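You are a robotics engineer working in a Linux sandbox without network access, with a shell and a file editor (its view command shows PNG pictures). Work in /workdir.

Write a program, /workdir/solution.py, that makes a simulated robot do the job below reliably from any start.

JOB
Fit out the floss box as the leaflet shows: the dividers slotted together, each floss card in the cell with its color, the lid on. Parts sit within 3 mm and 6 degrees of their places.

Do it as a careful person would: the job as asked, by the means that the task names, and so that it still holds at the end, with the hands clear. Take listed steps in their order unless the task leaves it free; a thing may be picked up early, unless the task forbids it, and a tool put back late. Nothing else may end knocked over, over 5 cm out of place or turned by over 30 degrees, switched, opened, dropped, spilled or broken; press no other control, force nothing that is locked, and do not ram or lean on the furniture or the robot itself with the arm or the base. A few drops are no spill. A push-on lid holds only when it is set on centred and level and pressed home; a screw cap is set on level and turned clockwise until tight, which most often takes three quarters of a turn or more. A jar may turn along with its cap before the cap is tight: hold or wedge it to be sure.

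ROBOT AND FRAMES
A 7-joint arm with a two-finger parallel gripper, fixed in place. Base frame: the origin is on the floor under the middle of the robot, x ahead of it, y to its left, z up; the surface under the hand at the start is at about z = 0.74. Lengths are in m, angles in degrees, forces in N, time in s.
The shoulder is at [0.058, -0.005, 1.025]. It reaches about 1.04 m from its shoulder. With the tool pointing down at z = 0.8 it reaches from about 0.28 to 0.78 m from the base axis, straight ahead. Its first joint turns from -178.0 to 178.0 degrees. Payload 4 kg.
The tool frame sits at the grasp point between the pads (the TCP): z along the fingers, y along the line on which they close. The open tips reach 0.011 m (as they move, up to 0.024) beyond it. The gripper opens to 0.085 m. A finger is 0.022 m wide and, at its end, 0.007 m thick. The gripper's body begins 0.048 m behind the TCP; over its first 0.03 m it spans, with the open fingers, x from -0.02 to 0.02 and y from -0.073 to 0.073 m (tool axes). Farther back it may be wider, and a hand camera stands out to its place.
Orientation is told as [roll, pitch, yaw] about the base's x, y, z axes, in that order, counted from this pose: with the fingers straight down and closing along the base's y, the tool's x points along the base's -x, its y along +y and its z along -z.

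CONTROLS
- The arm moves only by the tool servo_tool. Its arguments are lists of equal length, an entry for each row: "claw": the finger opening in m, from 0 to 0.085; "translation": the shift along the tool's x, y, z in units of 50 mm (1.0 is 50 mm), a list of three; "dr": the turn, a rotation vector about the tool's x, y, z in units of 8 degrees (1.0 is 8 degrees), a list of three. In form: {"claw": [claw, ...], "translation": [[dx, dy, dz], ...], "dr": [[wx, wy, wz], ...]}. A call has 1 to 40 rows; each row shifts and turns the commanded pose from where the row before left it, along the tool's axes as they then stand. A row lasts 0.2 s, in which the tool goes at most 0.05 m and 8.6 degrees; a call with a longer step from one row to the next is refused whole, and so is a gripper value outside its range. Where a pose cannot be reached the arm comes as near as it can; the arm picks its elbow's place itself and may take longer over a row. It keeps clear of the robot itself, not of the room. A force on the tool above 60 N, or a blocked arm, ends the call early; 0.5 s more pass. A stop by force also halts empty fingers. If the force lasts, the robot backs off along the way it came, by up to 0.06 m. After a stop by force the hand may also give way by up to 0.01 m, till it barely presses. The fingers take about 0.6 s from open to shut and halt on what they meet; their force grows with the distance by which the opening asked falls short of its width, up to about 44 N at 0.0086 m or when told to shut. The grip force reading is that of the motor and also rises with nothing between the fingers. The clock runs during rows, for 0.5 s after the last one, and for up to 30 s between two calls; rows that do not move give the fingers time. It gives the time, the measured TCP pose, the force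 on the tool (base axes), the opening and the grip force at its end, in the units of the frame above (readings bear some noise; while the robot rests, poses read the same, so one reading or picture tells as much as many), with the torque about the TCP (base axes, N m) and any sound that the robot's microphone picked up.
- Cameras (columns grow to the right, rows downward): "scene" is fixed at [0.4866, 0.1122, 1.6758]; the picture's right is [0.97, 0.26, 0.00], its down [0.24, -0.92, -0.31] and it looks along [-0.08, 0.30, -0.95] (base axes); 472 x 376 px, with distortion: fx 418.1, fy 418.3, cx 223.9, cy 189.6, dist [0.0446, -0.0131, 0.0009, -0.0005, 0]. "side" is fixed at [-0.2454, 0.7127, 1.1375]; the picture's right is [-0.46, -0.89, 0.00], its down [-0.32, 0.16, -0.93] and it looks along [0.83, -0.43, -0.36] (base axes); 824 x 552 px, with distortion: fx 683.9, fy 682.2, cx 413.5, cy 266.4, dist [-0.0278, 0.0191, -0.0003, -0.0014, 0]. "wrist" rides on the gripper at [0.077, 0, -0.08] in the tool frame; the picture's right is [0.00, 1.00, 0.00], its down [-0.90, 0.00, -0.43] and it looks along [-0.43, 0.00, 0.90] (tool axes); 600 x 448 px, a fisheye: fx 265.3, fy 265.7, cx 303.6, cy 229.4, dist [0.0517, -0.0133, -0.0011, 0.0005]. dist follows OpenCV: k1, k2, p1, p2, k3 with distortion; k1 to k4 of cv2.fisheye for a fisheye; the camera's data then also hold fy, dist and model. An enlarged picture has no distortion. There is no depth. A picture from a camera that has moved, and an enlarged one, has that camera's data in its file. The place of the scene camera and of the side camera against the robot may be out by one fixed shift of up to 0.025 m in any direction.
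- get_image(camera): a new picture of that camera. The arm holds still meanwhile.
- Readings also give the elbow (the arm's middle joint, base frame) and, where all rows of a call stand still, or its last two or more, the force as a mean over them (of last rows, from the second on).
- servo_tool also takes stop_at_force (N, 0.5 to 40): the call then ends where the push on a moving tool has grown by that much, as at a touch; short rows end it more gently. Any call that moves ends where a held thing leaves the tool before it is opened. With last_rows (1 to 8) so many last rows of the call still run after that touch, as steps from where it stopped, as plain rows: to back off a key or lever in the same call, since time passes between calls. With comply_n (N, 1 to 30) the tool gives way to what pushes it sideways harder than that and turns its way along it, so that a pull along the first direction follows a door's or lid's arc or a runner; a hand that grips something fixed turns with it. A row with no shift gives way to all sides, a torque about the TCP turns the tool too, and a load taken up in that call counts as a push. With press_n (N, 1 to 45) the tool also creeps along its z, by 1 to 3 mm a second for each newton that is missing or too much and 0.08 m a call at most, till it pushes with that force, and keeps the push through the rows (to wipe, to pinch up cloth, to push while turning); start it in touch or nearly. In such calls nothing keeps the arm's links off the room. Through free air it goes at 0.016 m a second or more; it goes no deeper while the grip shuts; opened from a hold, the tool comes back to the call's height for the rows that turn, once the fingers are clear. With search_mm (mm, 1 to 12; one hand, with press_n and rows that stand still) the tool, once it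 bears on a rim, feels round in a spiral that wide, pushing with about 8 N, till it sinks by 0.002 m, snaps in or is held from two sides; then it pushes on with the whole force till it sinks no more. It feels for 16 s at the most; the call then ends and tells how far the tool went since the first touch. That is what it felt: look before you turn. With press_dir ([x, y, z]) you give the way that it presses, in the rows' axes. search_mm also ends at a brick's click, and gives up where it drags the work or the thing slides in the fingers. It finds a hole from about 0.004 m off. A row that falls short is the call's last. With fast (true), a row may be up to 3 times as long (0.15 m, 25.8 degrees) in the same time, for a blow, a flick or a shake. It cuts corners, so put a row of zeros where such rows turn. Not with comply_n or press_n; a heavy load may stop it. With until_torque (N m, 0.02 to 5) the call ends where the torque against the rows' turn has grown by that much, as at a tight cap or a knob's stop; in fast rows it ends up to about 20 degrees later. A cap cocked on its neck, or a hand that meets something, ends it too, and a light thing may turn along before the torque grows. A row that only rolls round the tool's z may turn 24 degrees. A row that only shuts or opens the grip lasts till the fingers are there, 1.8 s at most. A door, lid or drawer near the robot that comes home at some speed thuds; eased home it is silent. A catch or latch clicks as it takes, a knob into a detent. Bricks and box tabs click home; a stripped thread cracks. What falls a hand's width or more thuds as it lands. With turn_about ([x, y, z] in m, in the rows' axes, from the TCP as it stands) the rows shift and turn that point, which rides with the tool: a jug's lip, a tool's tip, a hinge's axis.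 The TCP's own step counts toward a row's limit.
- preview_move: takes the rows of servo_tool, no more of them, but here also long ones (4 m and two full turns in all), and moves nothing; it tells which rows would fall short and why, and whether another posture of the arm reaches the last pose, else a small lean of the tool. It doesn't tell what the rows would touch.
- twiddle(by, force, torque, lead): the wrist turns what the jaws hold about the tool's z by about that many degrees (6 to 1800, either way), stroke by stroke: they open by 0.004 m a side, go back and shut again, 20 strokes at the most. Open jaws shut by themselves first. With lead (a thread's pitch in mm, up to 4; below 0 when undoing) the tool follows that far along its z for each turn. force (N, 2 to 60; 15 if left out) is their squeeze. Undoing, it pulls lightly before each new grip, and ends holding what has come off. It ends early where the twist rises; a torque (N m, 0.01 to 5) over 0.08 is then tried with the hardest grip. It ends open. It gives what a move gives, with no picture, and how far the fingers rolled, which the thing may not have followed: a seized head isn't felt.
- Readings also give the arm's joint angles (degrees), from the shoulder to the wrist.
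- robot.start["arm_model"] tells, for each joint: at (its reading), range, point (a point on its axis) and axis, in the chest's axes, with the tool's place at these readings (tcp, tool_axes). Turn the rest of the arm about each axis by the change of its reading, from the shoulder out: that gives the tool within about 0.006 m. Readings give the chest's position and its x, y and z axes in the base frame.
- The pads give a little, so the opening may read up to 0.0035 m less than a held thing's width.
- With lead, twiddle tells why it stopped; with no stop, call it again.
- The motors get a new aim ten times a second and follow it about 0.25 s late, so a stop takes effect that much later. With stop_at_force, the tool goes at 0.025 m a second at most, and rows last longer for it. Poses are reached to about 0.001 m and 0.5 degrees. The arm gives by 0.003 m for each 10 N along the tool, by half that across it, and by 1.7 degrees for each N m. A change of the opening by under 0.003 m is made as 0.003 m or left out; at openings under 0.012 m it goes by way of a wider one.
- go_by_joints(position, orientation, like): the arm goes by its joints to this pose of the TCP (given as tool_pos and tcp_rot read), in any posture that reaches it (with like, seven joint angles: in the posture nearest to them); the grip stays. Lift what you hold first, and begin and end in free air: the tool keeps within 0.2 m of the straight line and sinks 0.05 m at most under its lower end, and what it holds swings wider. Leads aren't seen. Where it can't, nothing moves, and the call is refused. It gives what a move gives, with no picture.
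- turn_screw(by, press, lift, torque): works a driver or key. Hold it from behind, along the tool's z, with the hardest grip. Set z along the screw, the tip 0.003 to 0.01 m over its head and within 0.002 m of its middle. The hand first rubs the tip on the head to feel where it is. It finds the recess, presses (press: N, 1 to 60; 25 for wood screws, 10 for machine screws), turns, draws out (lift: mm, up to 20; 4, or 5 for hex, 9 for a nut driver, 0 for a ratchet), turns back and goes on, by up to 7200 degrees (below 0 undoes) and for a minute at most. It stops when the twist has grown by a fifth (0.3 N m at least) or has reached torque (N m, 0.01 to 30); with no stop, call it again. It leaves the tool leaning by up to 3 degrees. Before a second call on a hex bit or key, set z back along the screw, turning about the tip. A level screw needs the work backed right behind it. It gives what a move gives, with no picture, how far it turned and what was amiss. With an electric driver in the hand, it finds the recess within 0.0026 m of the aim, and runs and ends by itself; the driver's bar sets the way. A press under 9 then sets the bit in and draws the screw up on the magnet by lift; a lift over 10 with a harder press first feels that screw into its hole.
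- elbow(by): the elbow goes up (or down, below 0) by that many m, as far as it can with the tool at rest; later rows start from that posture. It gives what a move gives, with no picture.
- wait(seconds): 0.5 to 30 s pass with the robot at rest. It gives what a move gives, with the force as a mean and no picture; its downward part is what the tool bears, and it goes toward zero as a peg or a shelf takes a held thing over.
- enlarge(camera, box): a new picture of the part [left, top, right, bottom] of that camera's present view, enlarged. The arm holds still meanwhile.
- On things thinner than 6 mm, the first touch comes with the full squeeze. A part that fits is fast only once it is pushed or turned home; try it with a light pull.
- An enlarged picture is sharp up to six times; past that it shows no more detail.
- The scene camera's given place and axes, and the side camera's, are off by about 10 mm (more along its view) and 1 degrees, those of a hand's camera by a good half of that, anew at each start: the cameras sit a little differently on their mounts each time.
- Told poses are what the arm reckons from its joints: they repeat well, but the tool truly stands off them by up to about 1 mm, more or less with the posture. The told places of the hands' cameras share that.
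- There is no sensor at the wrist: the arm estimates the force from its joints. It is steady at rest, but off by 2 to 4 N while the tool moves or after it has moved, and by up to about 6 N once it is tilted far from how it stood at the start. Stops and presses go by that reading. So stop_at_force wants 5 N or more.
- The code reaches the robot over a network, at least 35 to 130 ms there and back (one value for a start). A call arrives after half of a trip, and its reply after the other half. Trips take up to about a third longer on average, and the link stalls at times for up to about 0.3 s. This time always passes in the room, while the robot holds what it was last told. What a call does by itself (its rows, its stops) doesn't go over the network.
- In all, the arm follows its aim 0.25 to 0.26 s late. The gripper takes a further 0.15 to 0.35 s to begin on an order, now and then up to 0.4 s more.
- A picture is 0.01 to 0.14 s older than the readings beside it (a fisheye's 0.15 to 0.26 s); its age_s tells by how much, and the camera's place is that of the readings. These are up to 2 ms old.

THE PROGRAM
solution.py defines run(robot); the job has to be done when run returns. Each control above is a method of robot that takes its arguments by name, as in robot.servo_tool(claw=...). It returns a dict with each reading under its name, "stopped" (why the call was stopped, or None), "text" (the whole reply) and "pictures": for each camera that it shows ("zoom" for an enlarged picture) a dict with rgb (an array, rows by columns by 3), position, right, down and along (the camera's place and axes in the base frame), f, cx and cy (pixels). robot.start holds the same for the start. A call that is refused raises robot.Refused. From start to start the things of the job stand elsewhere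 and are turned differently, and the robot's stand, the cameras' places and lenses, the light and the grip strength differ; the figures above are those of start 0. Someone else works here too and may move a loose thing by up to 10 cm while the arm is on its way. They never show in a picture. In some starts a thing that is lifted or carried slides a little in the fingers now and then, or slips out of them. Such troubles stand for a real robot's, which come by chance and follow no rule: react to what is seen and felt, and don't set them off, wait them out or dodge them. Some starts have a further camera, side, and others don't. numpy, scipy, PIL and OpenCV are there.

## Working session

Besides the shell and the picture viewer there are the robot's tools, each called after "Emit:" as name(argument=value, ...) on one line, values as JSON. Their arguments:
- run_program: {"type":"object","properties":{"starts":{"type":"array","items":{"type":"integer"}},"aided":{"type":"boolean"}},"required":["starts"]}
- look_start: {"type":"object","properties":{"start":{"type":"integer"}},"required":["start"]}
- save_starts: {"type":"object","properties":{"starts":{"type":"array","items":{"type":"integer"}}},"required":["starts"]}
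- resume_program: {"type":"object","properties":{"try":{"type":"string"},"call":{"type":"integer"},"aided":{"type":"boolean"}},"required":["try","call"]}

Start 0 reads:
time: 0.0
tool_pos: [0.5397, 0.0598, 1.005]
tcp_rot: [0.0, 0.0, -0.1]
wrist_force: [0.0, 0.0, 0.0]
moment: [0.0, 0.0, 0.0]
gripper_width: 0.0852
gripper_force: 0.0
joint angles: [-23.6, 35.5, -54.2, 79.5, 28.7, 79.3, 149.2]
elbow: [0.2769, -0.1031, 1.3701]
chest position: [0.0002, -0.0001, 1.0247]
chest axes: [[1.0, 0.0, 0.0], [0.0, 1.0, 0.0], [0.0, 0.0, 1.0]]
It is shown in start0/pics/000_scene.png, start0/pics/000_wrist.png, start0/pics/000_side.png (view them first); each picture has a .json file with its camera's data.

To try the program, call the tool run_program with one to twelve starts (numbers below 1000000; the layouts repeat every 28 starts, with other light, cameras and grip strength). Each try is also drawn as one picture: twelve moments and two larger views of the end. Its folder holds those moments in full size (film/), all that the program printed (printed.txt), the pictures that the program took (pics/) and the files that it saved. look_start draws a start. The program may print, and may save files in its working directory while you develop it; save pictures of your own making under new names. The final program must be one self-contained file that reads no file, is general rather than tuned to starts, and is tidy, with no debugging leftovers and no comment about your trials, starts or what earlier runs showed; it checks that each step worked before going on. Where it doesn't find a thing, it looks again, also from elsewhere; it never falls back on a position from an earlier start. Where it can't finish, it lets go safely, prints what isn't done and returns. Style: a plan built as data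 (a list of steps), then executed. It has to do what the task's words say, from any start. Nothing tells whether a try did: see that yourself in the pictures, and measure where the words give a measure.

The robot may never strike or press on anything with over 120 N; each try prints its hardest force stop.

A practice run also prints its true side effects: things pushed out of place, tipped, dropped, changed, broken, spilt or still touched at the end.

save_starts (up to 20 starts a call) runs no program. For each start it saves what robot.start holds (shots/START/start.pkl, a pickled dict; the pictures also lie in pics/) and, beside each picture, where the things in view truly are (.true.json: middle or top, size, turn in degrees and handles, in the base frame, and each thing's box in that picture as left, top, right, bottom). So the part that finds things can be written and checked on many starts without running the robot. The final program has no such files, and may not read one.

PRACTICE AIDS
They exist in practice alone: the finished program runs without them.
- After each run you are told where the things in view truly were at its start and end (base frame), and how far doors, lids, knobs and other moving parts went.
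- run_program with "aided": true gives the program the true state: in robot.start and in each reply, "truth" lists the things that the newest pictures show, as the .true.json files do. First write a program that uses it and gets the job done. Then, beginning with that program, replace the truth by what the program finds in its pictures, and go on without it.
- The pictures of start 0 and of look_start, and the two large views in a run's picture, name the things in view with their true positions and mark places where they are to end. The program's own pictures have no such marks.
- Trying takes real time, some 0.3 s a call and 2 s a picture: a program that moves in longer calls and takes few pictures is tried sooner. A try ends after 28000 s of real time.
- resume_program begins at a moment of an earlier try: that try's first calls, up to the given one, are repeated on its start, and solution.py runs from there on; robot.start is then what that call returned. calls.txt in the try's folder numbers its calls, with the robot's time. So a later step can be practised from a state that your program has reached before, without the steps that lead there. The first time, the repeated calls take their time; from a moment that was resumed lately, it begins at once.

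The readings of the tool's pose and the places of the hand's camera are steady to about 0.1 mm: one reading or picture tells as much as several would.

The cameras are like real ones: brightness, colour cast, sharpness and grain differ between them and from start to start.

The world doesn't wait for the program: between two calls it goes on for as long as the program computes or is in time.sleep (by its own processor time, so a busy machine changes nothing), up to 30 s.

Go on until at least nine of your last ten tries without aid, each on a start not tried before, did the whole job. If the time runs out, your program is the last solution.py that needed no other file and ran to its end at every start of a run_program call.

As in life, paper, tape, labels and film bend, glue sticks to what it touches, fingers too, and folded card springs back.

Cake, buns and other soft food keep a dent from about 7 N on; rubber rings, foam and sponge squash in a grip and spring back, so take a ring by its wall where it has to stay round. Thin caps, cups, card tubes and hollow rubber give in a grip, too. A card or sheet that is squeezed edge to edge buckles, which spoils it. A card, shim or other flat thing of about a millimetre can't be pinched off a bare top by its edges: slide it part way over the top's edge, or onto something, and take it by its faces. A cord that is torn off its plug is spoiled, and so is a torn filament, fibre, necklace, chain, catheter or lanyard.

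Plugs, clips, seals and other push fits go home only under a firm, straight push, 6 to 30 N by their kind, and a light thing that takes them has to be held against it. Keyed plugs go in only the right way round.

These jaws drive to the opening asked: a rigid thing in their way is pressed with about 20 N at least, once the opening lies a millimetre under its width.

```bash
cd /workdir; ls -laR . | head -50; cat start0/pics/*.json; nproc; free -g; python3 -V; pip list 2>/dev/null
```

```text
.:
total 16
drwxr-xr-x  4 agent agent 4096 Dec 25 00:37 .
drwxr-xr-x 22 root  root  4096 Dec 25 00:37 ..
drwxr-xr-x  2 agent agent 4096 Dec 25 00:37 pics
drwxr-xr-x  3 agent agent 4096 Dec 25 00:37 start0

./pics:
total 8
drwxr-xr-x 2 agent agent 4096 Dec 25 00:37 .
drwxr-xr-x 4 agent agent 4096 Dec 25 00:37 ..

./start0:
total 12
drwxr-xr-x 3 agent agent 4096 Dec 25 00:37 .
drwxr-xr-x 4 agent agent 4096 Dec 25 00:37 ..
drwxr-xr-x 2 agent agent 4096 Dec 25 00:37 pics

./start0/pics:
total 1408
drwxr-xr-x 2 agent agent   4096 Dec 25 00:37 .
drwxr-xr-x 3 agent agent   4096 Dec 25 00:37 ..
-rw-r--r-- 1 agent agent    275 Jan  1  1970 000_scene.json
-rw-r--r-- 1 agent agent 313137 Jan  1  1970 000_scene.png
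-rw-r--r-- 1 agent agent    280 Jan  1  1970 000_side.json
-rw-r--r-- 1 agent agent 659533 Jan  1  1970 000_side.png
-rw-r--r-- 1 agent agent    271 Jan  1  1970 000_wrist.json
-rw-r--r-- 1 agent agent 439431 Jan  1  1970 000_wrist.png
{"position": [0.4866, 0.1122, 1.6758], "right": [0.9663, 0.2574, 0.0], "down": [0.2445, -0.918, -0.3124], "along": [-0.0804, 0.3019, -0.9499], "f": 418.1, "cx": 223.9, "cy": 189.6, "fy": 418.3, "dist": [0.0446, -0.0131, 0.0009, -0.0005, 0], "model": "radial", "age_s": 0.122}{"position": [-0.2454, 0.7127, 1.1375], "right": [-0.4619, -0.8869, 0.0], "down": [-0.3159, 0.1645, -0.9344], "along": [0.8288, -0.4316, -0.3561], "f": 683.9, "cx": 413.5, "cy": 266.4, "fy": 682.2, "dist": [-0.0278, 0.0191, -0.0003, -0.0014, 0], "model": "radial", "age_s": 0.131}{"position": [0.4626, 0.059, 1.0863], "right": [0.0014, 1.0, -0.0004], "down": [0.9031, -0.001, 0.4294], "along": [0.4294, -0.001, -0.9031], "f": 265.3, "cx": 303.6, "cy": 229.4, "fy": 265.7, "dist": [0.0517, -0.0133, -0.0011, 0.0005], "model": "fisheye", "age_s": 0.204}2
               total        used        free      shared  buff/cache   available
Mem:               3           0           3           0           0           3
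Swap:              0           0           0
Python 3.13.15
```

View /workdir/start0/pics/000_scene.png

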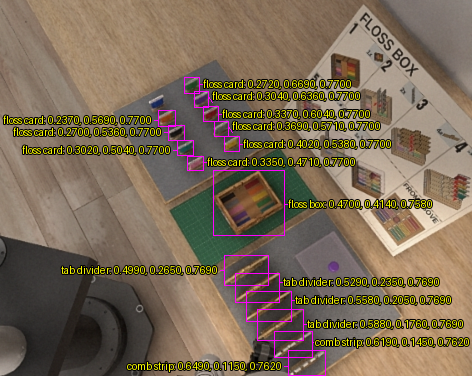

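View /workdir/start0/pics/000_wrist.png

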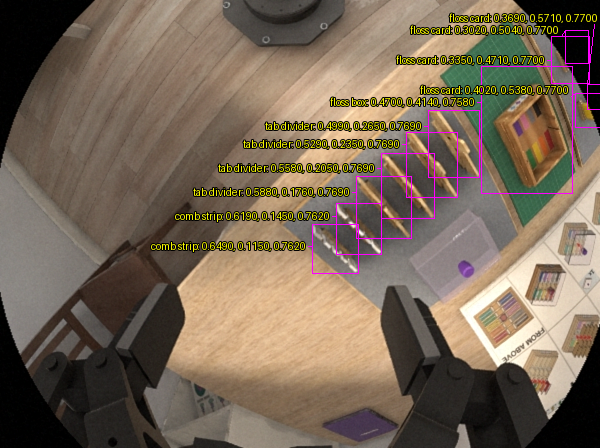

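View /workdir/start0/pics/000_side.png

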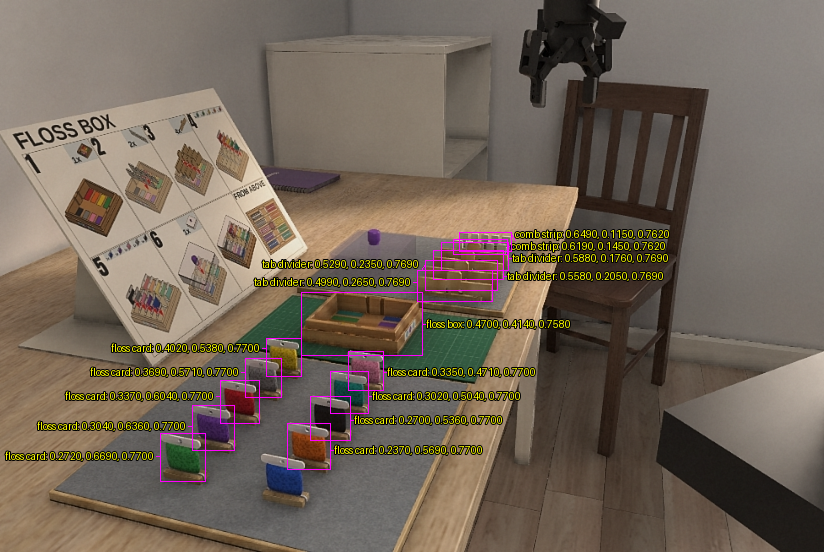

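Emit:
save_starts(starts=[0,1,2,3,4,5,6,7,8,9,10,11,12,13,14,15,16,17,18,19])

```text
shots/0: start.pkl, pics/000_scene.true.json, pics/000_wrist.true.json, pics/000_side.true.json
shots/1: start.pkl, pics/000_scene.true.json, pics/000_wrist.true.json, pics/000_side.true.json
shots/2: start.pkl, pics/000_scene.true.json, pics/000_wrist.true.json, pics/000_side.true.json
shots/3: start.pkl, pics/000_scene.true.json, pics/000_wrist.true.json, pics/000_side.true.json
shots/4: start.pkl, pics/000_scene.true.json, pics/000_wrist.true.json, pics/000_side.true.json
shots/5: start.pkl, pics/000_scene.true.json, pics/000_wrist.true.json, pics/000_side.true.json
shots/6: start.pkl, pics/000_scene.true.json, pics/000_wrist.true.json, pics/000_side.true.json
shots/7: start.pkl, pics/000_scene.true.json, pics/000_wrist.true.json, pics/000_side.true.json
shots/8: start.pkl, pics/000_scene.true.json, pics/000_wrist.true.json, pics/000_side.true.json
shots/9: start.pkl, pics/000_scene.true.json, pics/000_wrist.true.json, pics/000_side.true.json
shots/10: start.pkl, pics/000_scene.true.json, pics/000_wrist.true.json, pics/000_side.true.json
shots/11: start.pkl, pics/000_scene.true.json, pics/000_wrist.true.json, pics/000_side.true.json
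shots/12: start.pkl, pics/000_scene.true.json, pics/000_wrist.true.json, pics/000_side.true.json
shots/13: start.pkl, pics/000_scene.true.json, pics/000_wrist.true.json, pics/000_side.true.json
shots/14: start.pkl, pics/000_scene.true.json, pics/000_wrist.true.json, pics/000_side.true.json
shots/15: start.pkl, pics/000_scene.true.json, pics/000_wrist.true.json, pics/000_side.true.json
shots/16: start.pkl, pics/000_scene.true.json, pics/000_wrist.true.json, pics/000_side.true.json
shots/17: start.pkl, pics/000_scene.true.json, pics/000_wrist.true.json, pics/000_side.true.json
shots/18: start.pkl, pics/000_scene.true.json, pics/000_wrist.true.json, pics/000_side.true.json
shots/19: start.pkl, pics/000_scene.true.json, pics/000_wrist.true.json, pics/000_side.true.json
```

Emit:
look_start(start=1)

```text
time: 0.0
tool_pos: [0.4547, 0.0665, 1.0947]
tcp_rot: [0.0, 0.1, -0.1]
wrist_force: [0.0, 0.0, 0.0]
moment: [0.0, 0.0, 0.0]
gripper_width: 0.0853
gripper_force: 0.1
joint angles: [-33.5, 22.3, -63.6, 82.4, 19.9, 87.5, 150.6]
elbow: [0.1841, -0.093, 1.416]
chest position: [0.0001, -0.0001, 1.0248]
chest axes: [[1.0, 0.0, 0.0], [0.0, 1.0, 0.0], [0.0, 0.0, 1.0]]
pictures: runs/002_start1/pics/000_scene.png, runs/002_start1/pics/000_wrist.png, runs/002_start1/pics/000_side.png
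```

```bash
cd /workdir; ls shots/0 shots/0/pics; cat shots/0/pics/000_scene.true.json; echo; cat shots/0/pics/000_side.true.json; echo; python3 -c "
import pickle
s=pickle.load(open('shots/0/start.pkl','rb'))
for k,v in s.items():
    if k=='pictures':
        for c,p in v.items(): print(c,{a:(b if a!='rgb' else b.shape) for a,b in p.items()})
    else: print(k,v)
"; python3 -c "import numpy,scipy,cv2,PIL;print(numpy.__version__,scipy.__version__,cv2.__version__,PIL.__version__)"; python3 -c "import matplotlib"
```

```text
shots/0:
pics
start.pkl

shots/0/pics:
000_scene.json
000_scene.png
000_scene.true.json
000_side.json
000_side.png
000_side.true.json
000_wrist.json
000_wrist.png
000_wrist.true.json
{"time_s": 0.0, "things": [{"name": "floss box", "centre": [0.47, 0.414, 0.758], "size": [0.1, 0.122, 0.03], "yaw": -45.0, "tilt": 0, "foot_top_z": [0.743, 0.772], "box": [213, 170, 284, 235]}, {"name": "comb strip", "centre": [0.619, 0.145, 0.762], "size": [0.085, 0.004, 0.024], "yaw": 45.0, "tilt": 0, "foot_top_z": [0.75, 0.774], "box": [274, 331, 312, 357]}, {"name": "comb strip", "centre": [0.649, 0.115, 0.762], "size": [0.085, 0.004, 0.024], "yaw": 45.0, "tilt": 0, "foot_top_z": [0.75, 0.774], "box": [288, 350, 325, 375]}, {"name": "tab divider", "centre": [0.499, 0.265, 0.769], "size": [0.004, 0.105, 0.038], "yaw": -45.0, "tilt": 0, "foot_top_z": [0.75, 0.788], "box": [224, 255, 268, 285]}, {"name": "tab divider", "centre": [0.529, 0.235, 0.769], "size": [0.004, 0.105, 0.038], "yaw": -45.0, "tilt": 0, "foot_top_z": [0.75, 0.788], "box": [235, 273, 279, 302]}, {"name": "tab divider", "centre": [0.558, 0.205, 0.769], "size": [0.004, 0.105, 0.038], "yaw": -45.0, "tilt": 0, "foot_top_z": [0.75, 0.788], "box": [246, 291, 291, 321]}, {"name": "tab divider", "centre": [0.588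, 0.176, 0.769], "size": [0.004, 0.105, 0.038], "yaw": -45.0, "tilt": 0, "foot_top_z": [0.75, 0.788], "box": [257, 309, 303, 340]}, {"name": "floss card", "centre": [0.337, 0.604, 0.77], "size": [0.008, 0.038, 0.041], "yaw": -45.0, "tilt": 0, "foot_top_z": [0.75, 0.791], "box": [203, 106, 218, 121]}, {"name": "floss card", "centre": [0.237, 0.569, 0.77], "size": [0.008, 0.038, 0.041], "yaw": -45.0, "tilt": 0, "foot_top_z": [0.75, 0.791], "box": [158, 110, 175, 126]}, {"name": "floss card", "centre": [0.402, 0.538, 0.77], "size": [0.008, 0.038, 0.041], "yaw": -45.0, "tilt": 0, "foot_top_z": [0.75, 0.791], "box": [224, 136, 239, 151]}, {"name": "floss card", "centre": [0.272, 0.669, 0.77], "size": [0.008, 0.038, 0.041], "yaw": -45.0, "tilt": 0, "foot_top_z": [0.75, 0.791], "box": [184, 77, 199, 93]}, {"name": "floss card", "centre": [0.302, 0.504, 0.77], "size": [0.008, 0.038, 0.041], "yaw": -45.0, "tilt": 0, "foot_top_z": [0.75, 0.791], "box": [177, 140, 193, 155]}, {"name": "floss card", "centre": [0.27, 0.536, 0.77], "size": [0.008, 0.038, 0.041], "yaw": -45.0, "tilt": 0, "foot_top_z": [0.75, 0.791], "box": [168, 125, 184, 140]}, {"name": "floss card", "centre": [0.369, 0.571, 0.77], "size": [0.008, 0.038, 0.041], "yaw": -45.0, "tilt": 0, "foot_top_z": [0.75, 0.791], "box": [214, 121, 228, 136]}, {"name": "floss card", "centre": [0.335, 0.471, 0.77], "size": [0.008, 0.038, 0.041], "yaw": -45.0, "tilt": 0, "foot_top_z": [0.75, 0.791], "box": [187, 156, 203, 170]}, {"name": "floss card", "centre": [0.304, 0.636, 0.77], "size": [0.008, 0.038, 0.041], "yaw": -45.0, "tilt": 0, "foot_top_z": [0.75, 0.791], "box": [194, 91, 208, 107]}]}
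{"time_s": 0.0, "things": [{"name": "floss box", "centre": [0.47, 0.414, 0.758], "size": [0.1, 0.122, 0.03], "yaw": -45.0, "tilt": 0, "foot_top_z": [0.743, 0.772], "box": [301, 292, 422, 355]}, {"name": "comb strip", "centre": [0.619, 0.145, 0.762], "size": [0.085, 0.004, 0.024], "yaw": 45.0, "tilt": 0, "foot_top_z": [0.75, 0.774], "box": [453, 239, 507, 254]}, {"name": "comb strip", "centre": [0.649, 0.115, 0.762], "size": [0.085, 0.004, 0.024], "yaw": 45.0, "tilt": 0, "foot_top_z": [0.75, 0.774], "box": [459, 232, 511, 251]}, {"name": "tab divider", "centre": [0.499, 0.265, 0.769], "size": [0.004, 0.105, 0.038], "yaw": -45.0, "tilt": 0, "foot_top_z": [0.75, 0.788], "box": [417, 270, 492, 301]}, {"name": "tab divider", "centre": [0.529, 0.235, 0.769], "size": [0.004, 0.105, 0.038], "yaw": -45.0, "tilt": 0, "foot_top_z": [0.75, 0.788], "box": [425, 260, 497, 290]}, {"name": "tab divider", "centre": [0.558, 0.205, 0.769], "size": [0.004, 0.105, 0.038], "yaw": -45.0, "tilt": 0, "foot_top_z": [0.75, 0.788], "box": [433, 250, 503, 279]}, {"name": "tab divider", "centre": [0.588, 0.176, 0.769], "size": [0.004, 0.105, 0.038], "yaw": -45.0, "tilt": 0, "foot_top_z": [0.75, 0.788], "box": [441, 242, 508, 270]}, {"name": "floss card", "centre": [0.337, 0.604, 0.77], "size": [0.008, 0.038, 0.041], "yaw": -45.0, "tilt": 0, "foot_top_z": [0.75, 0.791], "box": [220, 380, 259, 423]}, {"name": "floss card", "centre": [0.237, 0.569, 0.77], "size": [0.008, 0.038, 0.041], "yaw": -45.0, "tilt": 0, "foot_top_z": [0.75, 0.791], "box": [287, 423, 330, 469]}, {"name": "floss card", "centre": [0.402, 0.538, 0.77], "size": [0.008, 0.038, 0.041], "yaw": -45.0, "tilt": 0, "foot_top_z": [0.75, 0.791], "box": [266, 338, 301, 376]}, {"name": "floss card", "centre": [0.272, 0.669, 0.77], "size": [0.008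, 0.038, 0.041], "yaw": -45.0, "tilt": 0, "foot_top_z": [0.75, 0.791], "box": [160, 433, 205, 481]}, {"name": "floss card", "centre": [0.302, 0.504, 0.77], "size": [0.008, 0.038, 0.041], "yaw": -45.0, "tilt": 0, "foot_top_z": [0.75, 0.791], "box": [330, 371, 368, 413]}, {"name": "floss card", "centre": [0.27, 0.536, 0.77], "size": [0.008, 0.038, 0.041], "yaw": -45.0, "tilt": 0, "foot_top_z": [0.75, 0.791], "box": [310, 396, 350, 440]}, {"name": "floss card", "centre": [0.369, 0.571, 0.77], "size": [0.008, 0.038, 0.041], "yaw": -45.0, "tilt": 0, "foot_top_z": [0.75, 0.791], "box": [245, 358, 281, 397]}, {"name": "floss card", "centre": [0.335, 0.471, 0.77], "size": [0.008, 0.038, 0.041], "yaw": -45.0, "tilt": 0, "foot_top_z": [0.75, 0.791], "box": [348, 351, 383, 390]}, {"name": "floss card", "centre": [0.304, 0.636, 0.77], "size": [0.008, 0.038, 0.041], "yaw": -45.0, "tilt": 0, "foot_top_z": [0.75, 0.791], "box": [192, 405, 234, 450]}]}
stopped None
text time: 0.0
tool_pos: [0.5397, 0.0598, 1.005]
tcp_rot: [0.0, 0.0, -0.1]
wrist_force: [0.0, 0.0, 0.0]
moment: [0.0, 0.0, 0.0]
gripper_width: 0.0852
gripper_force: 0.0
joint angles: [-23.6, 35.5, -54.2, 79.5, 28.7, 79.3, 149.2]
elbow: [0.2769, -0.1031, 1.3701]
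chest position: [0.0002, -0.0001, 1.0247]
chest axes: [[1.0, 0.0, 0.0], [0.0, 1.0, 0.0], [0.0, 0.0, 1.0]]
time 0.0
tool_pos [0.5397, 0.0598, 1.005]
tcp_rot [0.0, 0.0, -0.1]
wrist_force [0.0, 0.0, 0.0]
moment [0.0, 0.0, 0.0]
gripper_width 0.0852
gripper_force 0.0
joint angles [-23.6, 35.5, -54.2, 79.5, 28.7, 79.3, 149.2]
elbow [0.2769, -0.1031, 1.3701]
chest position [0.0002, -0.0001, 1.0247]
chest axes [[1.0, 0.0, 0.0], [0.0, 1.0, 0.0], [0.0, 0.0, 1.0]]
scene {'position': array([0.4866, 0.1122, 1.6758]), 'right': array([0.9663, 0.2574, 0.    ]), 'down': array([ 0.2445, -0.918 , -0.3124]), 'along': array([-0.0804,  0.3019, -0.9499]), 'f': 418.1, 'cx': 223.9, 'cy': 189.6, 'fy': 418.3, 'dist': array([ 0.0446, -0.0131,  0.0009, -0.0005,  0.    ]), 'model': 'radial', 'age_s': 0.122, 'rgb': (376, 472, 3)}
wrist {'position': array([0.4626, 0.059 , 1.0863]), 'right': array([ 1.4e-03,  1.0e+00, -4.0e-04]), 'down': array([ 0.9031, -0.001 ,  0.4294]), 'along': array([ 0.4294, -0.001 , -0.9031]), 'f': 265.3, 'cx': 303.6, 'cy': 229.4, 'fy': 265.7, 'dist': array([ 0.0517, -0.0133, -0.0011,  0.0005]), 'model': 'fisheye', 'age_s': 0.204, 'rgb': (448, 600, 3)}
side {'position': array([-0.2454,  0.7127,  1.1375]), 'right': array([-0.4619, -0.8869,  0.    ]), 'down': array([-0.3159,  0.1645, -0.9344]), 'along': array([ 0.8288, -0.4316, -0.3561]), 'f': 683.9, 'cx': 413.5, 'cy': 266.4, 'fy': 682.2, 'dist': array([-0.0278,  0.0191, -0.0003, -0.0014,  0.    ]), 'model': 'radial', 'age_s': 0.131, 'rgb': (552, 824, 3)}
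arm_model {'at': [-23.56, 35.55, -54.23, 79.53, 28.65, 79.29, 149.21], 'range': [[-175.0, 175.0], [-126.0, 126.0], [-175.0, 175.0], [2.0, 145.0], [-175.0, 175.0], [-117.0, 117.0], [-175.0, 175.0]], 'point': [[0.06, 0.0, -0.1284], [0.0578, -0.0049, 0.0], [0.1674, -0.0597, 0.1712], [0.2772, -0.1034, 0.3454], [0.4508, 0.0063, 0.3095], [0.5402, 0.0597, 0.2898], [0.54, 0.0599, 0.1223]], 'axis': [[0.0, 0.0, 1.0], [0.3996, 0.9167, 0.0], [-0.5329, 0.2323, -0.8136], [-0.3715, 0.7997, 0.4717], [-0.8444, -0.5022, 0.1863], [-0.511, 0.8596, 0.0007], [0.0007, -0.0004, 1.0]], 'slides': [False, False, False, False, False, False, False], 'tcp': [0.5399, 0.0599, -0.0197], 'tool_axes': [[-1.0, 0.001, 0.0007], [0.001, 1.0, 0.0004], [-0.0007, 0.0004, -1.0]]}
2.3.5 1.16.1 4.12.0 12.3.0Traceback (most recent call last):
  File "<string>", line 1, in <module>
    import matplotlib
ModuleNotFoundError: No module named 'matplotlib'
```

View /workdir/runs/002_start1/pics/000_side.png

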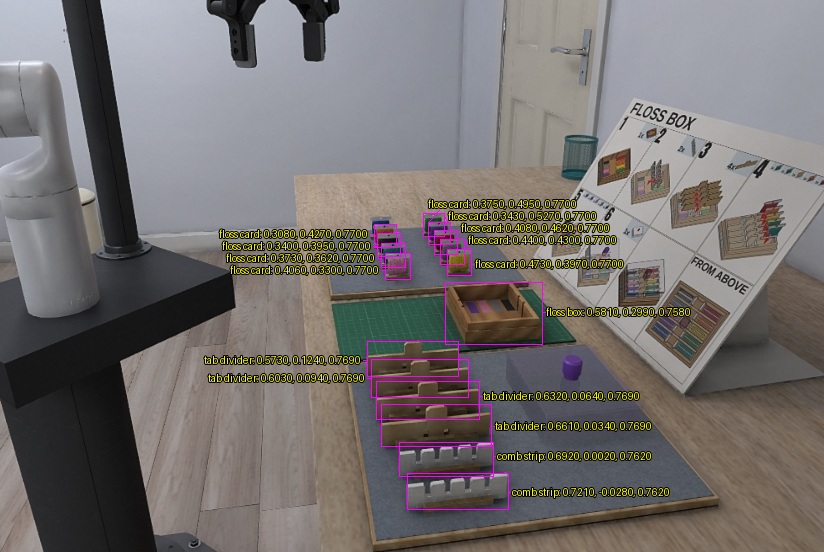

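View /workdir/runs/002_start1/pics/000_scene.png

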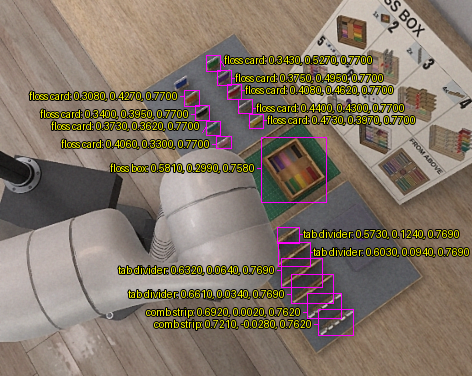

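Emit:
save_starts(starts=[20,21,22,23,24,25,26,27,28,29,30,31,32,33,34,35,36,37,38,39])

```text
shots/20: start.pkl, pics/000_scene.true.json, pics/000_wrist.true.json, pics/000_side.true.json
shots/21: start.pkl, pics/000_scene.true.json, pics/000_wrist.true.json, pics/000_side.true.json
shots/22: start.pkl, pics/000_scene.true.json, pics/000_wrist.true.json, pics/000_side.true.json
shots/23: start.pkl, pics/000_scene.true.json, pics/000_wrist.true.json, pics/000_side.true.json
shots/24: start.pkl, pics/000_scene.true.json, pics/000_wrist.true.json, pics/000_side.true.json
shots/25: start.pkl, pics/000_scene.true.json, pics/000_wrist.true.json, pics/000_side.true.json
shots/26: start.pkl, pics/000_scene.true.json, pics/000_wrist.true.json, pics/000_side.true.json
shots/27: start.pkl, pics/000_scene.true.json, pics/000_wrist.true.json, pics/000_side.true.json
shots/28: start.pkl, pics/000_scene.true.json, pics/000_wrist.true.json, pics/000_side.true.json
shots/29: start.pkl, pics/000_scene.true.json, pics/000_wrist.true.json, pics/000_side.true.json
shots/30: start.pkl, pics/000_scene.true.json, pics/000_wrist.true.json, pics/000_side.true.json
shots/31: start.pkl, pics/000_scene.true.json, pics/000_wrist.true.json, pics/000_side.true.json
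shots/32: start.pkl, pics/000_scene.true.json, pics/000_wrist.true.json, pics/000_side.true.json
shots/33: start.pkl, pics/000_scene.true.json, pics/000_wrist.true.json, pics/000_side.true.json
shots/34: start.pkl, pics/000_scene.true.json, pics/000_wrist.true.json, pics/000_side.true.json
shots/35: start.pkl, pics/000_scene.true.json, pics/000_wrist.true.json, pics/000_side.true.json
shots/36: start.pkl, pics/000_scene.true.json, pics/000_wrist.true.json, pics/000_side.true.json
shots/37: start.pkl, pics/000_scene.true.json, pics/000_wrist.true.json, pics/000_side.true.json
shots/38: start.pkl, pics/000_scene.true.json, pics/000_wrist.true.json, pics/000_side.true.json
shots/39: start.pkl, pics/000_scene.true.json, pics/000_wrist.true.json, pics/000_side.true.json
```

```bash
cd /workdir; mkdir -p dev; cat > dev/m1.py <<'E'
import pickle,json,glob,numpy as np,cv2
ims=[]
for i in range(40):
    s=pickle.load(open(f'shots/{i}/start.pkl','rb'))
    th={}
    for f in glob.glob(f'shots/{i}/pics/*.true.json'):
        for t in json.load(open(f))['things']:
            th[(t['name'],tuple(t['centre']))]=t
    from collections import Counter
    print(i,list(s['pictures']),s['tool_pos'],s['tcp_rot'],dict(Counter(k[0] for k in th)))
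    for k,t in th.items():
        if k[0] not in('floss card','tab divider','comb strip'): print('    ',t['name'],t['centre'],t['size'],t['yaw'],t['foot_top_z'])
    for n in('floss card','tab divider','comb strip'):
        print('       ',n,set((tuple(t['size']),t['yaw'],tuple(t['foot_top_z'])) for k,t in th.items() if k[0]==n))
    im=cv2.resize(s['pictures']['scene']['rgb'],(472,376))
    im=np.ascontiguousarray(im[:,:,::-1]); cv2.putText(im,str(i),(5,30),0,1,(0,255,255),2)
    ims.append(im)
for k in range(0,36,12):
    cv2.imwrite(f'dev/scenes{k}.png',np.vstack([np.hstack(ims[k+r*4:k+r*4+4]) for r in range(3)]))
E
python3 dev/m1.py
```

```text
0 ['scene', 'wrist', 'side'] [0.5397, 0.0598, 1.005] [0.0, 0.0, -0.1] {'floss box': 1, 'comb strip': 2, 'tab divider': 4, 'floss card': 9}
     floss box [0.47, 0.414, 0.758] [0.1, 0.122, 0.03] -45.0 [0.743, 0.772]
        floss card {((0.008, 0.038, 0.041), -45.0, (0.75, 0.791))}
        tab divider {((0.004, 0.105, 0.038), -45.0, (0.75, 0.788))}
        comb strip {((0.085, 0.004, 0.024), 45.0, (0.75, 0.774))}
1 ['scene', 'wrist', 'side'] [0.4547, 0.0665, 1.0947] [0.0, 0.1, -0.1] {'floss box': 1, 'comb strip': 2, 'tab divider': 4, 'floss card': 9}
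     floss box [0.581, 0.299, 0.758] [0.1, 0.122, 0.03] -136.0 [0.743, 0.772]
        floss card {((0.008, 0.038, 0.041), -45.0, (0.75, 0.791))}
        tab divider {((0.004, 0.105, 0.038), -46.0, (0.75, 0.788))}
        comb strip {((0.085, 0.004, 0.024), 44.0, (0.75, 0.774))}
2 ['scene', 'wrist', 'side'] [0.2258, 0.3559, 1.0032] [-0.1, 0.0, -0.1] {'floss box': 1, 'comb strip': 2, 'tab divider': 4, 'floss card': 9}
     floss box [0.541, 0.414, 0.758] [0.1, 0.122, 0.03] -45.0 [0.743, 0.772]
        floss card {((0.008, 0.038, 0.041), -45.0, (0.75, 0.791))}
        tab divider {((0.004, 0.105, 0.038), -46.0, (0.75, 0.788))}
        comb strip {((0.085, 0.004, 0.024), 44.0, (0.75, 0.774))}
3 ['scene', 'wrist', 'side'] [0.0507, 0.4812, 0.9942] [0.0, 0.0, 0.0] {'floss box': 1, 'comb strip': 2, 'tab divider': 4, 'floss card': 9}
     floss box [0.48, 0.404, 0.758] [0.1, 0.122, 0.03] 117.0 [0.743, 0.772]
        floss card {((0.008, 0.038, 0.041), -45.0, (0.75, 0.791))}
        tab divider {((0.004, 0.105, 0.038), -45.0, (0.75, 0.788))}
        comb strip {((0.085, 0.004, 0.024), 45.0, (0.75, 0.774))}
4 ['scene', 'wrist', 'side'] [0.3696, 0.2744, 0.9992] [0.0, 0.1, 0.1] {'floss box': 1, 'comb strip': 2, 'tab divider': 4, 'floss card': 9}
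     floss box [0.488, 0.416, 0.758] [0.1, 0.122, 0.03] 124.0 [0.743, 0.772]
        floss card {((0.008, 0.038, 0.041), -45.0, (0.75, 0.791))}
        tab divider {((0.004, 0.105, 0.038), -44.0, (0.75, 0.788))}
        comb strip {((0.085, 0.004, 0.024), 46.0, (0.75, 0.774))}
5 ['scene', 'wrist', 'side'] [0.4214, 0.1837, 1.0012] [0.0, 0.2, 0.1] {'floss box': 1, 'comb strip': 2, 'tab divider': 4, 'floss card': 9}
     floss box [0.541, 0.343, 0.758] [0.1, 0.122, 0.03] -45.0 [0.743, 0.772]
        floss card {((0.008, 0.038, 0.041), -45.0, (0.75, 0.791))}
        tab divider {((0.004, 0.105, 0.038), -46.0, (0.75, 0.788))}
        comb strip {((0.085, 0.004, 0.024), 44.0, (0.75, 0.774))}
6 ['scene', 'wrist', 'side'] [0.2154, 0.3919, 1.0383] [0.0, 0.0, 0.0] {'floss box': 1, 'comb strip': 2, 'tab divider': 4, 'floss card': 9}
     floss box [0.551, 0.339, 0.758] [0.1, 0.122, 0.03] 132.0 [0.743, 0.772]
        floss card {((0.008, 0.038, 0.041), -45.0, (0.75, 0.791))}
        tab divider {((0.004, 0.105, 0.038), -45.0, (0.75, 0.788))}
        comb strip {((0.085, 0.004, 0.024), 45.0, (0.75, 0.774))}
7 ['scene', 'wrist', 'side'] [0.4627, 0.2087, 1.0009] [0.0, -0.1, 0.0] {'floss box': 1, 'comb strip': 2, 'tab divider': 4, 'floss card': 9}
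     floss box [0.435, 0.378, 0.758] [0.1, 0.122, 0.03] -45.0 [0.743, 0.772]
        floss card {((0.008, 0.038, 0.041), -45.0, (0.75, 0.791))}
        tab divider {((0.004, 0.105, 0.038), -45.0, (0.75, 0.788))}
        comb strip {((0.085, 0.004, 0.024), 45.0, (0.75, 0.774))}
8 ['scene', 'wrist', 'side'] [0.4002, 0.1758, 0.9947] [0.0, 0.0, 0.0] {'floss box': 1, 'comb strip': 2, 'tab divider': 4, 'floss card': 9}
     floss box [0.506, 0.449, 0.758] [0.1, 0.122, 0.03] -45.0 [0.743, 0.772]
        floss card {((0.008, 0.038, 0.041), -45.0, (0.75, 0.791))}
        tab divider {((0.004, 0.105, 0.038), -45.0, (0.75, 0.788))}
        comb strip {((0.085, 0.004, 0.024), 45.0, (0.75, 0.774))}
9 ['scene', 'wrist', 'side'] [0.0741, 0.4469, 1.0678] [0.0, 0.0, 0.0] {'floss box': 1, 'comb strip': 2, 'tab divider': 4, 'floss card': 9}
     floss box [0.514, 0.347, 0.758] [0.1, 0.122, 0.03] 45.0 [0.743, 0.772]
        floss card {((0.008, 0.038, 0.041), -45.0, (0.75, 0.791))}
        tab divider {((0.004, 0.105, 0.038), -45.0, (0.75, 0.788))}
        comb strip {((0.085, 0.004, 0.024), 45.0, (0.75, 0.774))}
10 ['scene', 'wrist', 'side'] [0.4676, 0.2767, 1.0536] [0.0, 0.0, 0.0] {'floss box': 1, 'comb strip': 2, 'tab divider': 4, 'floss card': 9}
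     floss box [0.541, 0.272, 0.758] [0.1, 0.122, 0.03] -45.0 [0.743, 0.772]
        floss card {((0.008, 0.038, 0.041), -45.0, (0.75, 0.791))}
        tab divider {((0.004, 0.105, 0.038), -45.0, (0.75, 0.788))}
        comb strip {((0.085, 0.004, 0.024), 45.0, (0.75, 0.774))}
11 ['scene', 'wrist', 'side'] [0.4597, -0.0114, 1.0616] [0.0, -0.1, -0.1] {'floss box': 1, 'comb strip': 2, 'tab divider': 4, 'floss card': 9}
     floss box [0.607, 0.409, 0.758] [0.1, 0.122, 0.03] -25.0 [0.743, 0.772]
        floss card {((0.008, 0.038, 0.041), -45.0, (0.75, 0.791))}
        tab divider {((0.004, 0.105, 0.038), -45.0, (0.75, 0.788))}
        comb strip {((0.085, 0.004, 0.024), 45.0, (0.75, 0.774))}
12 ['scene', 'wrist', 'side'] [0.3889, 0.2503, 1.007] [0.0, 0.0, 0.0] {'floss box': 1, 'comb strip': 2, 'tab divider': 4, 'floss card': 9}
     floss box [0.413, 0.441, 0.758] [0.1, 0.122, 0.03] 148.0 [0.743, 0.772]
        floss card {((0.008, 0.038, 0.041), -45.0, (0.75, 0.791))}
        tab divider {((0.004, 0.105, 0.038), -45.0, (0.75, 0.788))}
        comb strip {((0.085, 0.004, 0.024), 45.0, (0.75, 0.774))}
13 ['scene', 'wrist', 'side'] [0.457, 0.2839, 1.0752] [0.0, 0.1, 0.0] {'floss box': 1, 'comb strip': 2, 'tab divider': 4, 'floss card': 9}
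     floss box [0.535, 0.465, 0.758] [0.1, 0.122, 0.03] 50.0 [0.743, 0.772]
        floss card {((0.008, 0.038, 0.041), -45.0, (0.75, 0.791))}
        tab divider {((0.004, 0.105, 0.038), -45.0, (0.75, 0.788))}
        comb strip {((0.085, 0.004, 0.024), 45.0, (0.75, 0.774))}
14 ['scene', 'wrist', 'side'] [0.3846, 0.2876, 1.0366] [0.0, 0.0, 0.0] {'floss box': 1, 'comb strip': 2, 'tab divider': 4, 'floss card': 9}
     floss box [0.576, 0.378, 0.758] [0.1, 0.122, 0.03] -45.0 [0.743, 0.772]
        floss card {((0.008, 0.038, 0.041), -45.0, (0.75, 0.791))}
        tab divider {((0.004, 0.105, 0.038), -45.0, (0.75, 0.788))}
        comb strip {((0.085, 0.004, 0.024), 45.0, (0.75, 0.774))}
15 ['scene', 'wrist', 'side'] [0.1396, 0.4081, 0.9942] [0.0, 0.1, -0.2] {'floss box': 1, 'comb strip': 2, 'tab divider': 4, 'floss card': 9}
     floss box [0.541, 0.272, 0.758] [0.1, 0.122, 0.03] -45.0 [0.743, 0.772]
        floss card {((0.008, 0.038, 0.041), -45.0, (0.75, 0.791))}
        tab divider {((0.004, 0.105, 0.038), -47.0, (0.75, 0.788))}
        comb strip {((0.085, 0.004, 0.024), 43.0, (0.75, 0.774))}
16 ['scene', 'wrist', 'side'] [0.0405, 0.4578, 1.0473] [0.0, 0.0, 0.0] {'floss box': 1, 'comb strip': 2, 'tab divider': 4, 'floss card': 9}
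     floss box [0.503, 0.435, 0.758] [0.1, 0.122, 0.03] 52.0 [0.743, 0.772]
        floss card {((0.008, 0.038, 0.041), -45.0, (0.75, 0.791))}
        tab divider {((0.004, 0.105, 0.038), -45.0, (0.75, 0.788))}
        comb strip {((0.085, 0.004, 0.024), 45.0, (0.75, 0.774))}
17 ['scene', 'wrist', 'side'] [0.1825, 0.4219, 1.0332] [0.0, 0.0, 0.0] {'floss box': 1, 'comb strip': 2, 'tab divider': 4, 'floss card': 9}
     floss box [0.431, 0.411, 0.758] [0.1, 0.122, 0.03] 134.0 [0.743, 0.772]
        floss card {((0.008, 0.038, 0.041), -45.0, (0.75, 0.791))}
        tab divider {((0.004, 0.105, 0.038), -45.0, (0.75, 0.788))}
        comb strip {((0.085, 0.004, 0.024), 45.0, (0.75, 0.774))}
18 ['scene', 'wrist', 'side'] [0.0512, 0.3735, 1.0742] [0.1, 0.1, -0.1] {'floss box': 1, 'comb strip': 2, 'tab divider': 4, 'floss card': 9}
     floss box [0.443, 0.331, 0.758] [0.1, 0.122, 0.03] 55.0 [0.743, 0.772]
        floss card {((0.008, 0.038, 0.041), -45.0, (0.75, 0.791))}
        tab divider {((0.004, 0.105, 0.038), -44.0, (0.75, 0.788))}
        comb strip {((0.085, 0.004, 0.024), 46.0, (0.75, 0.774))}
19 ['scene', 'wrist', 'side'] [0.5221, 0.15, 1.0816] [-0.1, -0.1, 0.1] {'floss box': 1, 'comb strip': 2, 'tab divider': 4, 'floss card': 9}
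     floss box [0.424, 0.409, 0.758] [0.1, 0.122, 0.03] -50.0 [0.743, 0.772]
        floss card {((0.008, 0.038, 0.041), -45.0, (0.75, 0.791))}
        tab divider {((0.004, 0.105, 0.038), -45.0, (0.75, 0.788))}
        comb strip {((0.085, 0.004, 0.024), 45.0, (0.75, 0.774))}
20 ['scene', 'wrist', 'side'] [0.4795, 0.2558, 0.9958] [0.0, 0.0, 0.0] {'floss box': 1, 'comb strip': 2, 'tab divider': 4, 'floss card': 9}
     floss box [0.448, 0.38, 0.758] [0.1, 0.122, 0.03] 27.0 [0.743, 0.772]
        floss card {((0.008, 0.038, 0.041), -45.0, (0.75, 0.791))}
        tab divider {((0.004, 0.105, 0.038), -45.0, (0.75, 0.788))}
        comb strip {((0.085, 0.004, 0.024), 45.0, (0.75, 0.774))}
21 ['scene', 'wrist', 'side'] [0.1383, 0.441, 1.0454] [0.1, 0.0, 0.0] {'floss box': 1, 'comb strip': 2, 'tab divider': 4, 'floss card': 9}
     floss box [0.536, 0.327, 0.758] [0.1, 0.122, 0.03] -70.0 [0.743, 0.772]
        floss card {((0.008, 0.038, 0.041), -45.0, (0.75, 0.791))}
        tab divider {((0.004, 0.105, 0.038), -45.0, (0.75, 0.788))}
        comb strip {((0.085, 0.004, 0.024), 45.0, (0.75, 0.774))}
22 ['scene', 'wrist', 'side'] [0.3279, 0.353, 1.0769] [0.0, 0.0, 0.0] {'floss box': 1, 'comb strip': 2, 'tab divider': 4, 'floss card': 9}
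     floss box [0.506, 0.463, 0.758] [0.1, 0.122, 0.03] 122.0 [0.743, 0.772]
        floss card {((0.008, 0.038, 0.041), -45.0, (0.75, 0.791))}
        tab divider {((0.004, 0.105, 0.038), -43.0, (0.75, 0.788))}
        comb strip {((0.085, 0.004, 0.024), 47.0, (0.75, 0.774))}
23 ['scene', 'wrist', 'side'] [0.1109, 0.4141, 1.0011] [0.0, -0.1, 0.0] {'floss box': 1, 'comb strip': 2, 'tab divider': 4, 'floss card': 9}
     floss box [0.524, 0.494, 0.758] [0.1, 0.122, 0.03] 44.0 [0.743, 0.772]
        floss card {((0.008, 0.038, 0.041), -45.0, (0.75, 0.791))}
        tab divider {((0.004, 0.105, 0.038), -45.0, (0.75, 0.788))}
        comb strip {((0.085, 0.004, 0.024), 45.0, (0.75, 0.774))}
24 ['scene', 'wrist', 'side'] [-0.0183, 0.3759, 1.0831] [0.1, 0.0, 0.2] {'floss box': 1, 'comb strip': 2, 'tab divider': 4, 'floss card': 9}
     floss box [0.536, 0.43, 0.758] [0.1, 0.122, 0.03] -35.0 [0.743, 0.772]
        floss card {((0.008, 0.038, 0.041), -45.0, (0.75, 0.791))}
        tab divider {((0.004, 0.105, 0.038), -45.0, (0.75, 0.788))}
        comb strip {((0.085, 0.004, 0.024), 45.0, (0.75, 0.774))}
25 ['scene', 'wrist', 'side'] [0.0987, 0.4887, 1.0118] [0.0, 0.0, 0.0] {'floss box': 1, 'comb strip': 2, 'tab divider': 4, 'floss card': 9}
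     floss box [0.491, 0.445, 0.758] [0.1, 0.122, 0.03] 160.0 [0.743, 0.772]
        floss card {((0.008, 0.038, 0.041), -45.0, (0.75, 0.791))}
        tab divider {((0.004, 0.105, 0.038), -45.0, (0.75, 0.788))}
        comb strip {((0.085, 0.004, 0.024), 45.0, (0.75, 0.774))}
26 ['scene', 'wrist', 'side'] [0.5121, 0.0164, 1.0508] [0.0, 0.0, -0.1] {'floss box': 1, 'comb strip': 2, 'tab divider': 4, 'floss card': 9}
     floss box [0.528, 0.371, 0.758] [0.1, 0.122, 0.03] -37.0 [0.743, 0.772]
        floss card {((0.008, 0.038, 0.041), -45.0, (0.75, 0.791))}
        tab divider {((0.004, 0.105, 0.038), -45.0, (0.75, 0.788))}
        comb strip {((0.085, 0.004, 0.024), 45.0, (0.75, 0.774))}
27 ['scene', 'wrist', 'side'] [0.2872, 0.345, 1.0181] [0.0, 0.0, -0.1] {'floss box': 1, 'comb strip': 2, 'tab divider': 4, 'floss card': 9}
     floss box [0.4, 0.414, 0.758] [0.1, 0.122, 0.03] -45.0 [0.743, 0.772]
        floss card {((0.008, 0.038, 0.041), -45.0, (0.75, 0.791))}
        tab divider {((0.004, 0.105, 0.038), -45.0, (0.75, 0.788))}
        comb strip {((0.085, 0.004, 0.024), 45.0, (0.75, 0.774))}
28 ['scene', 'wrist', 'side'] [0.2896, 0.357, 1.0544] [0.0, 0.0, 0.0] {'floss box': 1, 'comb strip': 2, 'tab divider': 4, 'floss card': 9}
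     floss box [0.47, 0.414, 0.758] [0.1, 0.122, 0.03] -45.0 [0.743, 0.772]
        floss card {((0.008, 0.038, 0.041), -45.0, (0.75, 0.791))}
        tab divider {((0.004, 0.105, 0.038), -45.0, (0.75, 0.788))}
        comb strip {((0.085, 0.004, 0.024), 45.0, (0.75, 0.774))}
29 ['scene', 'wrist', 'side'] [0.4325, 0.03, 1.0919] [0.1, -0.1, -0.1] {'floss box': 1, 'comb strip': 2, 'tab divider': 4, 'floss card': 9}
     floss box [0.581, 0.299, 0.758] [0.1, 0.122, 0.03] -136.0 [0.743, 0.772]
        floss card {((0.008, 0.038, 0.041), -45.0, (0.75, 0.791))}
        tab divider {((0.004, 0.105, 0.038), -46.0, (0.75, 0.788))}
        comb strip {((0.085, 0.004, 0.024), 44.0, (0.75, 0.774))}
30 ['scene', 'wrist', 'side'] [0.2926, 0.3545, 0.9962] [0.0, 0.0, 0.0] {'floss box': 1, 'comb strip': 2, 'tab divider': 4, 'floss card': 9}
     floss box [0.541, 0.414, 0.758] [0.1, 0.122, 0.03] -45.0 [0.743, 0.772]
        floss card {((0.008, 0.038, 0.041), -45.0, (0.75, 0.791))}
        tab divider {((0.004, 0.105, 0.038), -46.0, (0.75, 0.788))}
        comb strip {((0.085, 0.004, 0.024), 44.0, (0.75, 0.774))}
31 ['scene', 'wrist', 'side'] [0.4539, 0.1059, 1.0959] [0.0, 0.0, 0.0] {'floss box': 1, 'comb strip': 2, 'tab divider': 4, 'floss card': 9}
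     floss box [0.48, 0.404, 0.758] [0.1, 0.122, 0.03] 117.0 [0.743, 0.772]
        floss card {((0.008, 0.038, 0.041), -45.0, (0.75, 0.791))}
        tab divider {((0.004, 0.105, 0.038), -45.0, (0.75, 0.788))}
        comb strip {((0.085, 0.004, 0.024), 45.0, (0.75, 0.774))}
32 ['scene', 'wrist', 'side'] [0.3572, 0.2896, 1.0478] [0.0, 0.0, 0.0] {'floss box': 1, 'comb strip': 2, 'tab divider': 4, 'floss card': 9}
     floss box [0.488, 0.416, 0.758] [0.1, 0.122, 0.03] 124.0 [0.743, 0.772]
        floss card {((0.008, 0.038, 0.041), -45.0, (0.75, 0.791))}
        tab divider {((0.004, 0.105, 0.038), -44.0, (0.75, 0.788))}
        comb strip {((0.085, 0.004, 0.024), 46.0, (0.75, 0.774))}
33 ['scene', 'wrist', 'side'] [0.1327, 0.4399, 1.0524] [0.0, 0.0, -0.1] {'floss box': 1, 'comb strip': 2, 'tab divider': 4, 'floss card': 9}
     floss box [0.541, 0.343, 0.758] [0.1, 0.122, 0.03] -45.0 [0.743, 0.772]
        floss card {((0.008, 0.038, 0.041), -45.0, (0.75, 0.791))}
        tab divider {((0.004, 0.105, 0.038), -46.0, (0.75, 0.788))}
        comb strip {((0.085, 0.004, 0.024), 44.0, (0.75, 0.774))}
34 ['scene', 'wrist', 'side'] [0.3625, 0.2832, 1.0489] [0.0, 0.0, 0.0] {'floss box': 1, 'comb strip': 2, 'tab divider': 4, 'floss card': 9}
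     floss box [0.551, 0.339, 0.758] [0.1, 0.122, 0.03] 132.0 [0.743, 0.772]
        floss card {((0.008, 0.038, 0.041), -45.0, (0.75, 0.791))}
        tab divider {((0.004, 0.105, 0.038), -45.0, (0.75, 0.788))}
        comb strip {((0.085, 0.004, 0.024), 45.0, (0.75, 0.774))}
35 ['scene', 'wrist', 'side'] [0.1553, 0.3918, 1.0835] [0.1, 0.0, -0.1] {'floss box': 1, 'comb strip': 2, 'tab divider': 4, 'floss card': 9}
     floss box [0.435, 0.378, 0.758] [0.1, 0.122, 0.03] -45.0 [0.743, 0.772]
        floss card {((0.008, 0.038, 0.041), -45.0, (0.75, 0.791))}
        tab divider {((0.004, 0.105, 0.038), -45.0, (0.75, 0.788))}
        comb strip {((0.085, 0.004, 0.024), 45.0, (0.75, 0.774))}
36 ['scene', 'wrist', 'side'] [0.1837, 0.4218, 1.0536] [-0.1, 0.0, 0.1] {'floss box': 1, 'comb strip': 2, 'tab divider': 4, 'floss card': 9}
     floss box [0.506, 0.449, 0.758] [0.1, 0.122, 0.03] -45.0 [0.743, 0.772]
        floss card {((0.008, 0.038, 0.041), -45.0, (0.75, 0.791))}
        tab divider {((0.004, 0.105, 0.038), -45.0, (0.75, 0.788))}
        comb strip {((0.085, 0.004, 0.024), 45.0, (0.75, 0.774))}
37 ['scene', 'wrist', 'side'] [0.1909, 0.4104, 1.0272] [0.0, 0.0, -0.1] {'floss box': 1, 'comb strip': 2, 'tab divider': 4, 'floss card': 9}
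     floss box [0.514, 0.347, 0.758] [0.1, 0.122, 0.03] 45.0 [0.743, 0.772]
        floss card {((0.008, 0.038, 0.041), -45.0, (0.75, 0.791))}
        tab divider {((0.004, 0.105, 0.038), -45.0, (0.75, 0.788))}
        comb strip {((0.085, 0.004, 0.024), 45.0, (0.75, 0.774))}
38 ['scene', 'wrist', 'side'] [0.1336, 0.4398, 1.0044] [0.0, 0.0, 0.0] {'floss box': 1, 'comb strip': 2, 'tab divider': 4, 'floss card': 9}
     floss box [0.541, 0.272, 0.758] [0.1, 0.122, 0.03] -45.0 [0.743, 0.772]
        floss card {((0.008, 0.038, 0.041), -45.0, (0.75, 0.791))}
        tab divider {((0.004, 0.105, 0.038), -45.0, (0.75, 0.788))}
        comb strip {((0.085, 0.004, 0.024), 45.0, (0.75, 0.774))}
39 ['scene', 'wrist', 'side'] [0.4595, 0.023, 1.0273] [0.0, 0.0, 0.0] {'floss box': 1, 'comb strip': 2, 'tab divider': 4, 'floss card': 9}
     floss box [0.607, 0.409, 0.758] [0.1, 0.122, 0.03] -25.0 [0.743, 0.772]
        floss card {((0.008, 0.038, 0.041), -45.0, (0.75, 0.791))}
        tab divider {((0.004, 0.105, 0.038), -45.0, (0.75, 0.788))}
        comb strip {((0.085, 0.004, 0.024), 45.0, (0.75, 0.774))}
```

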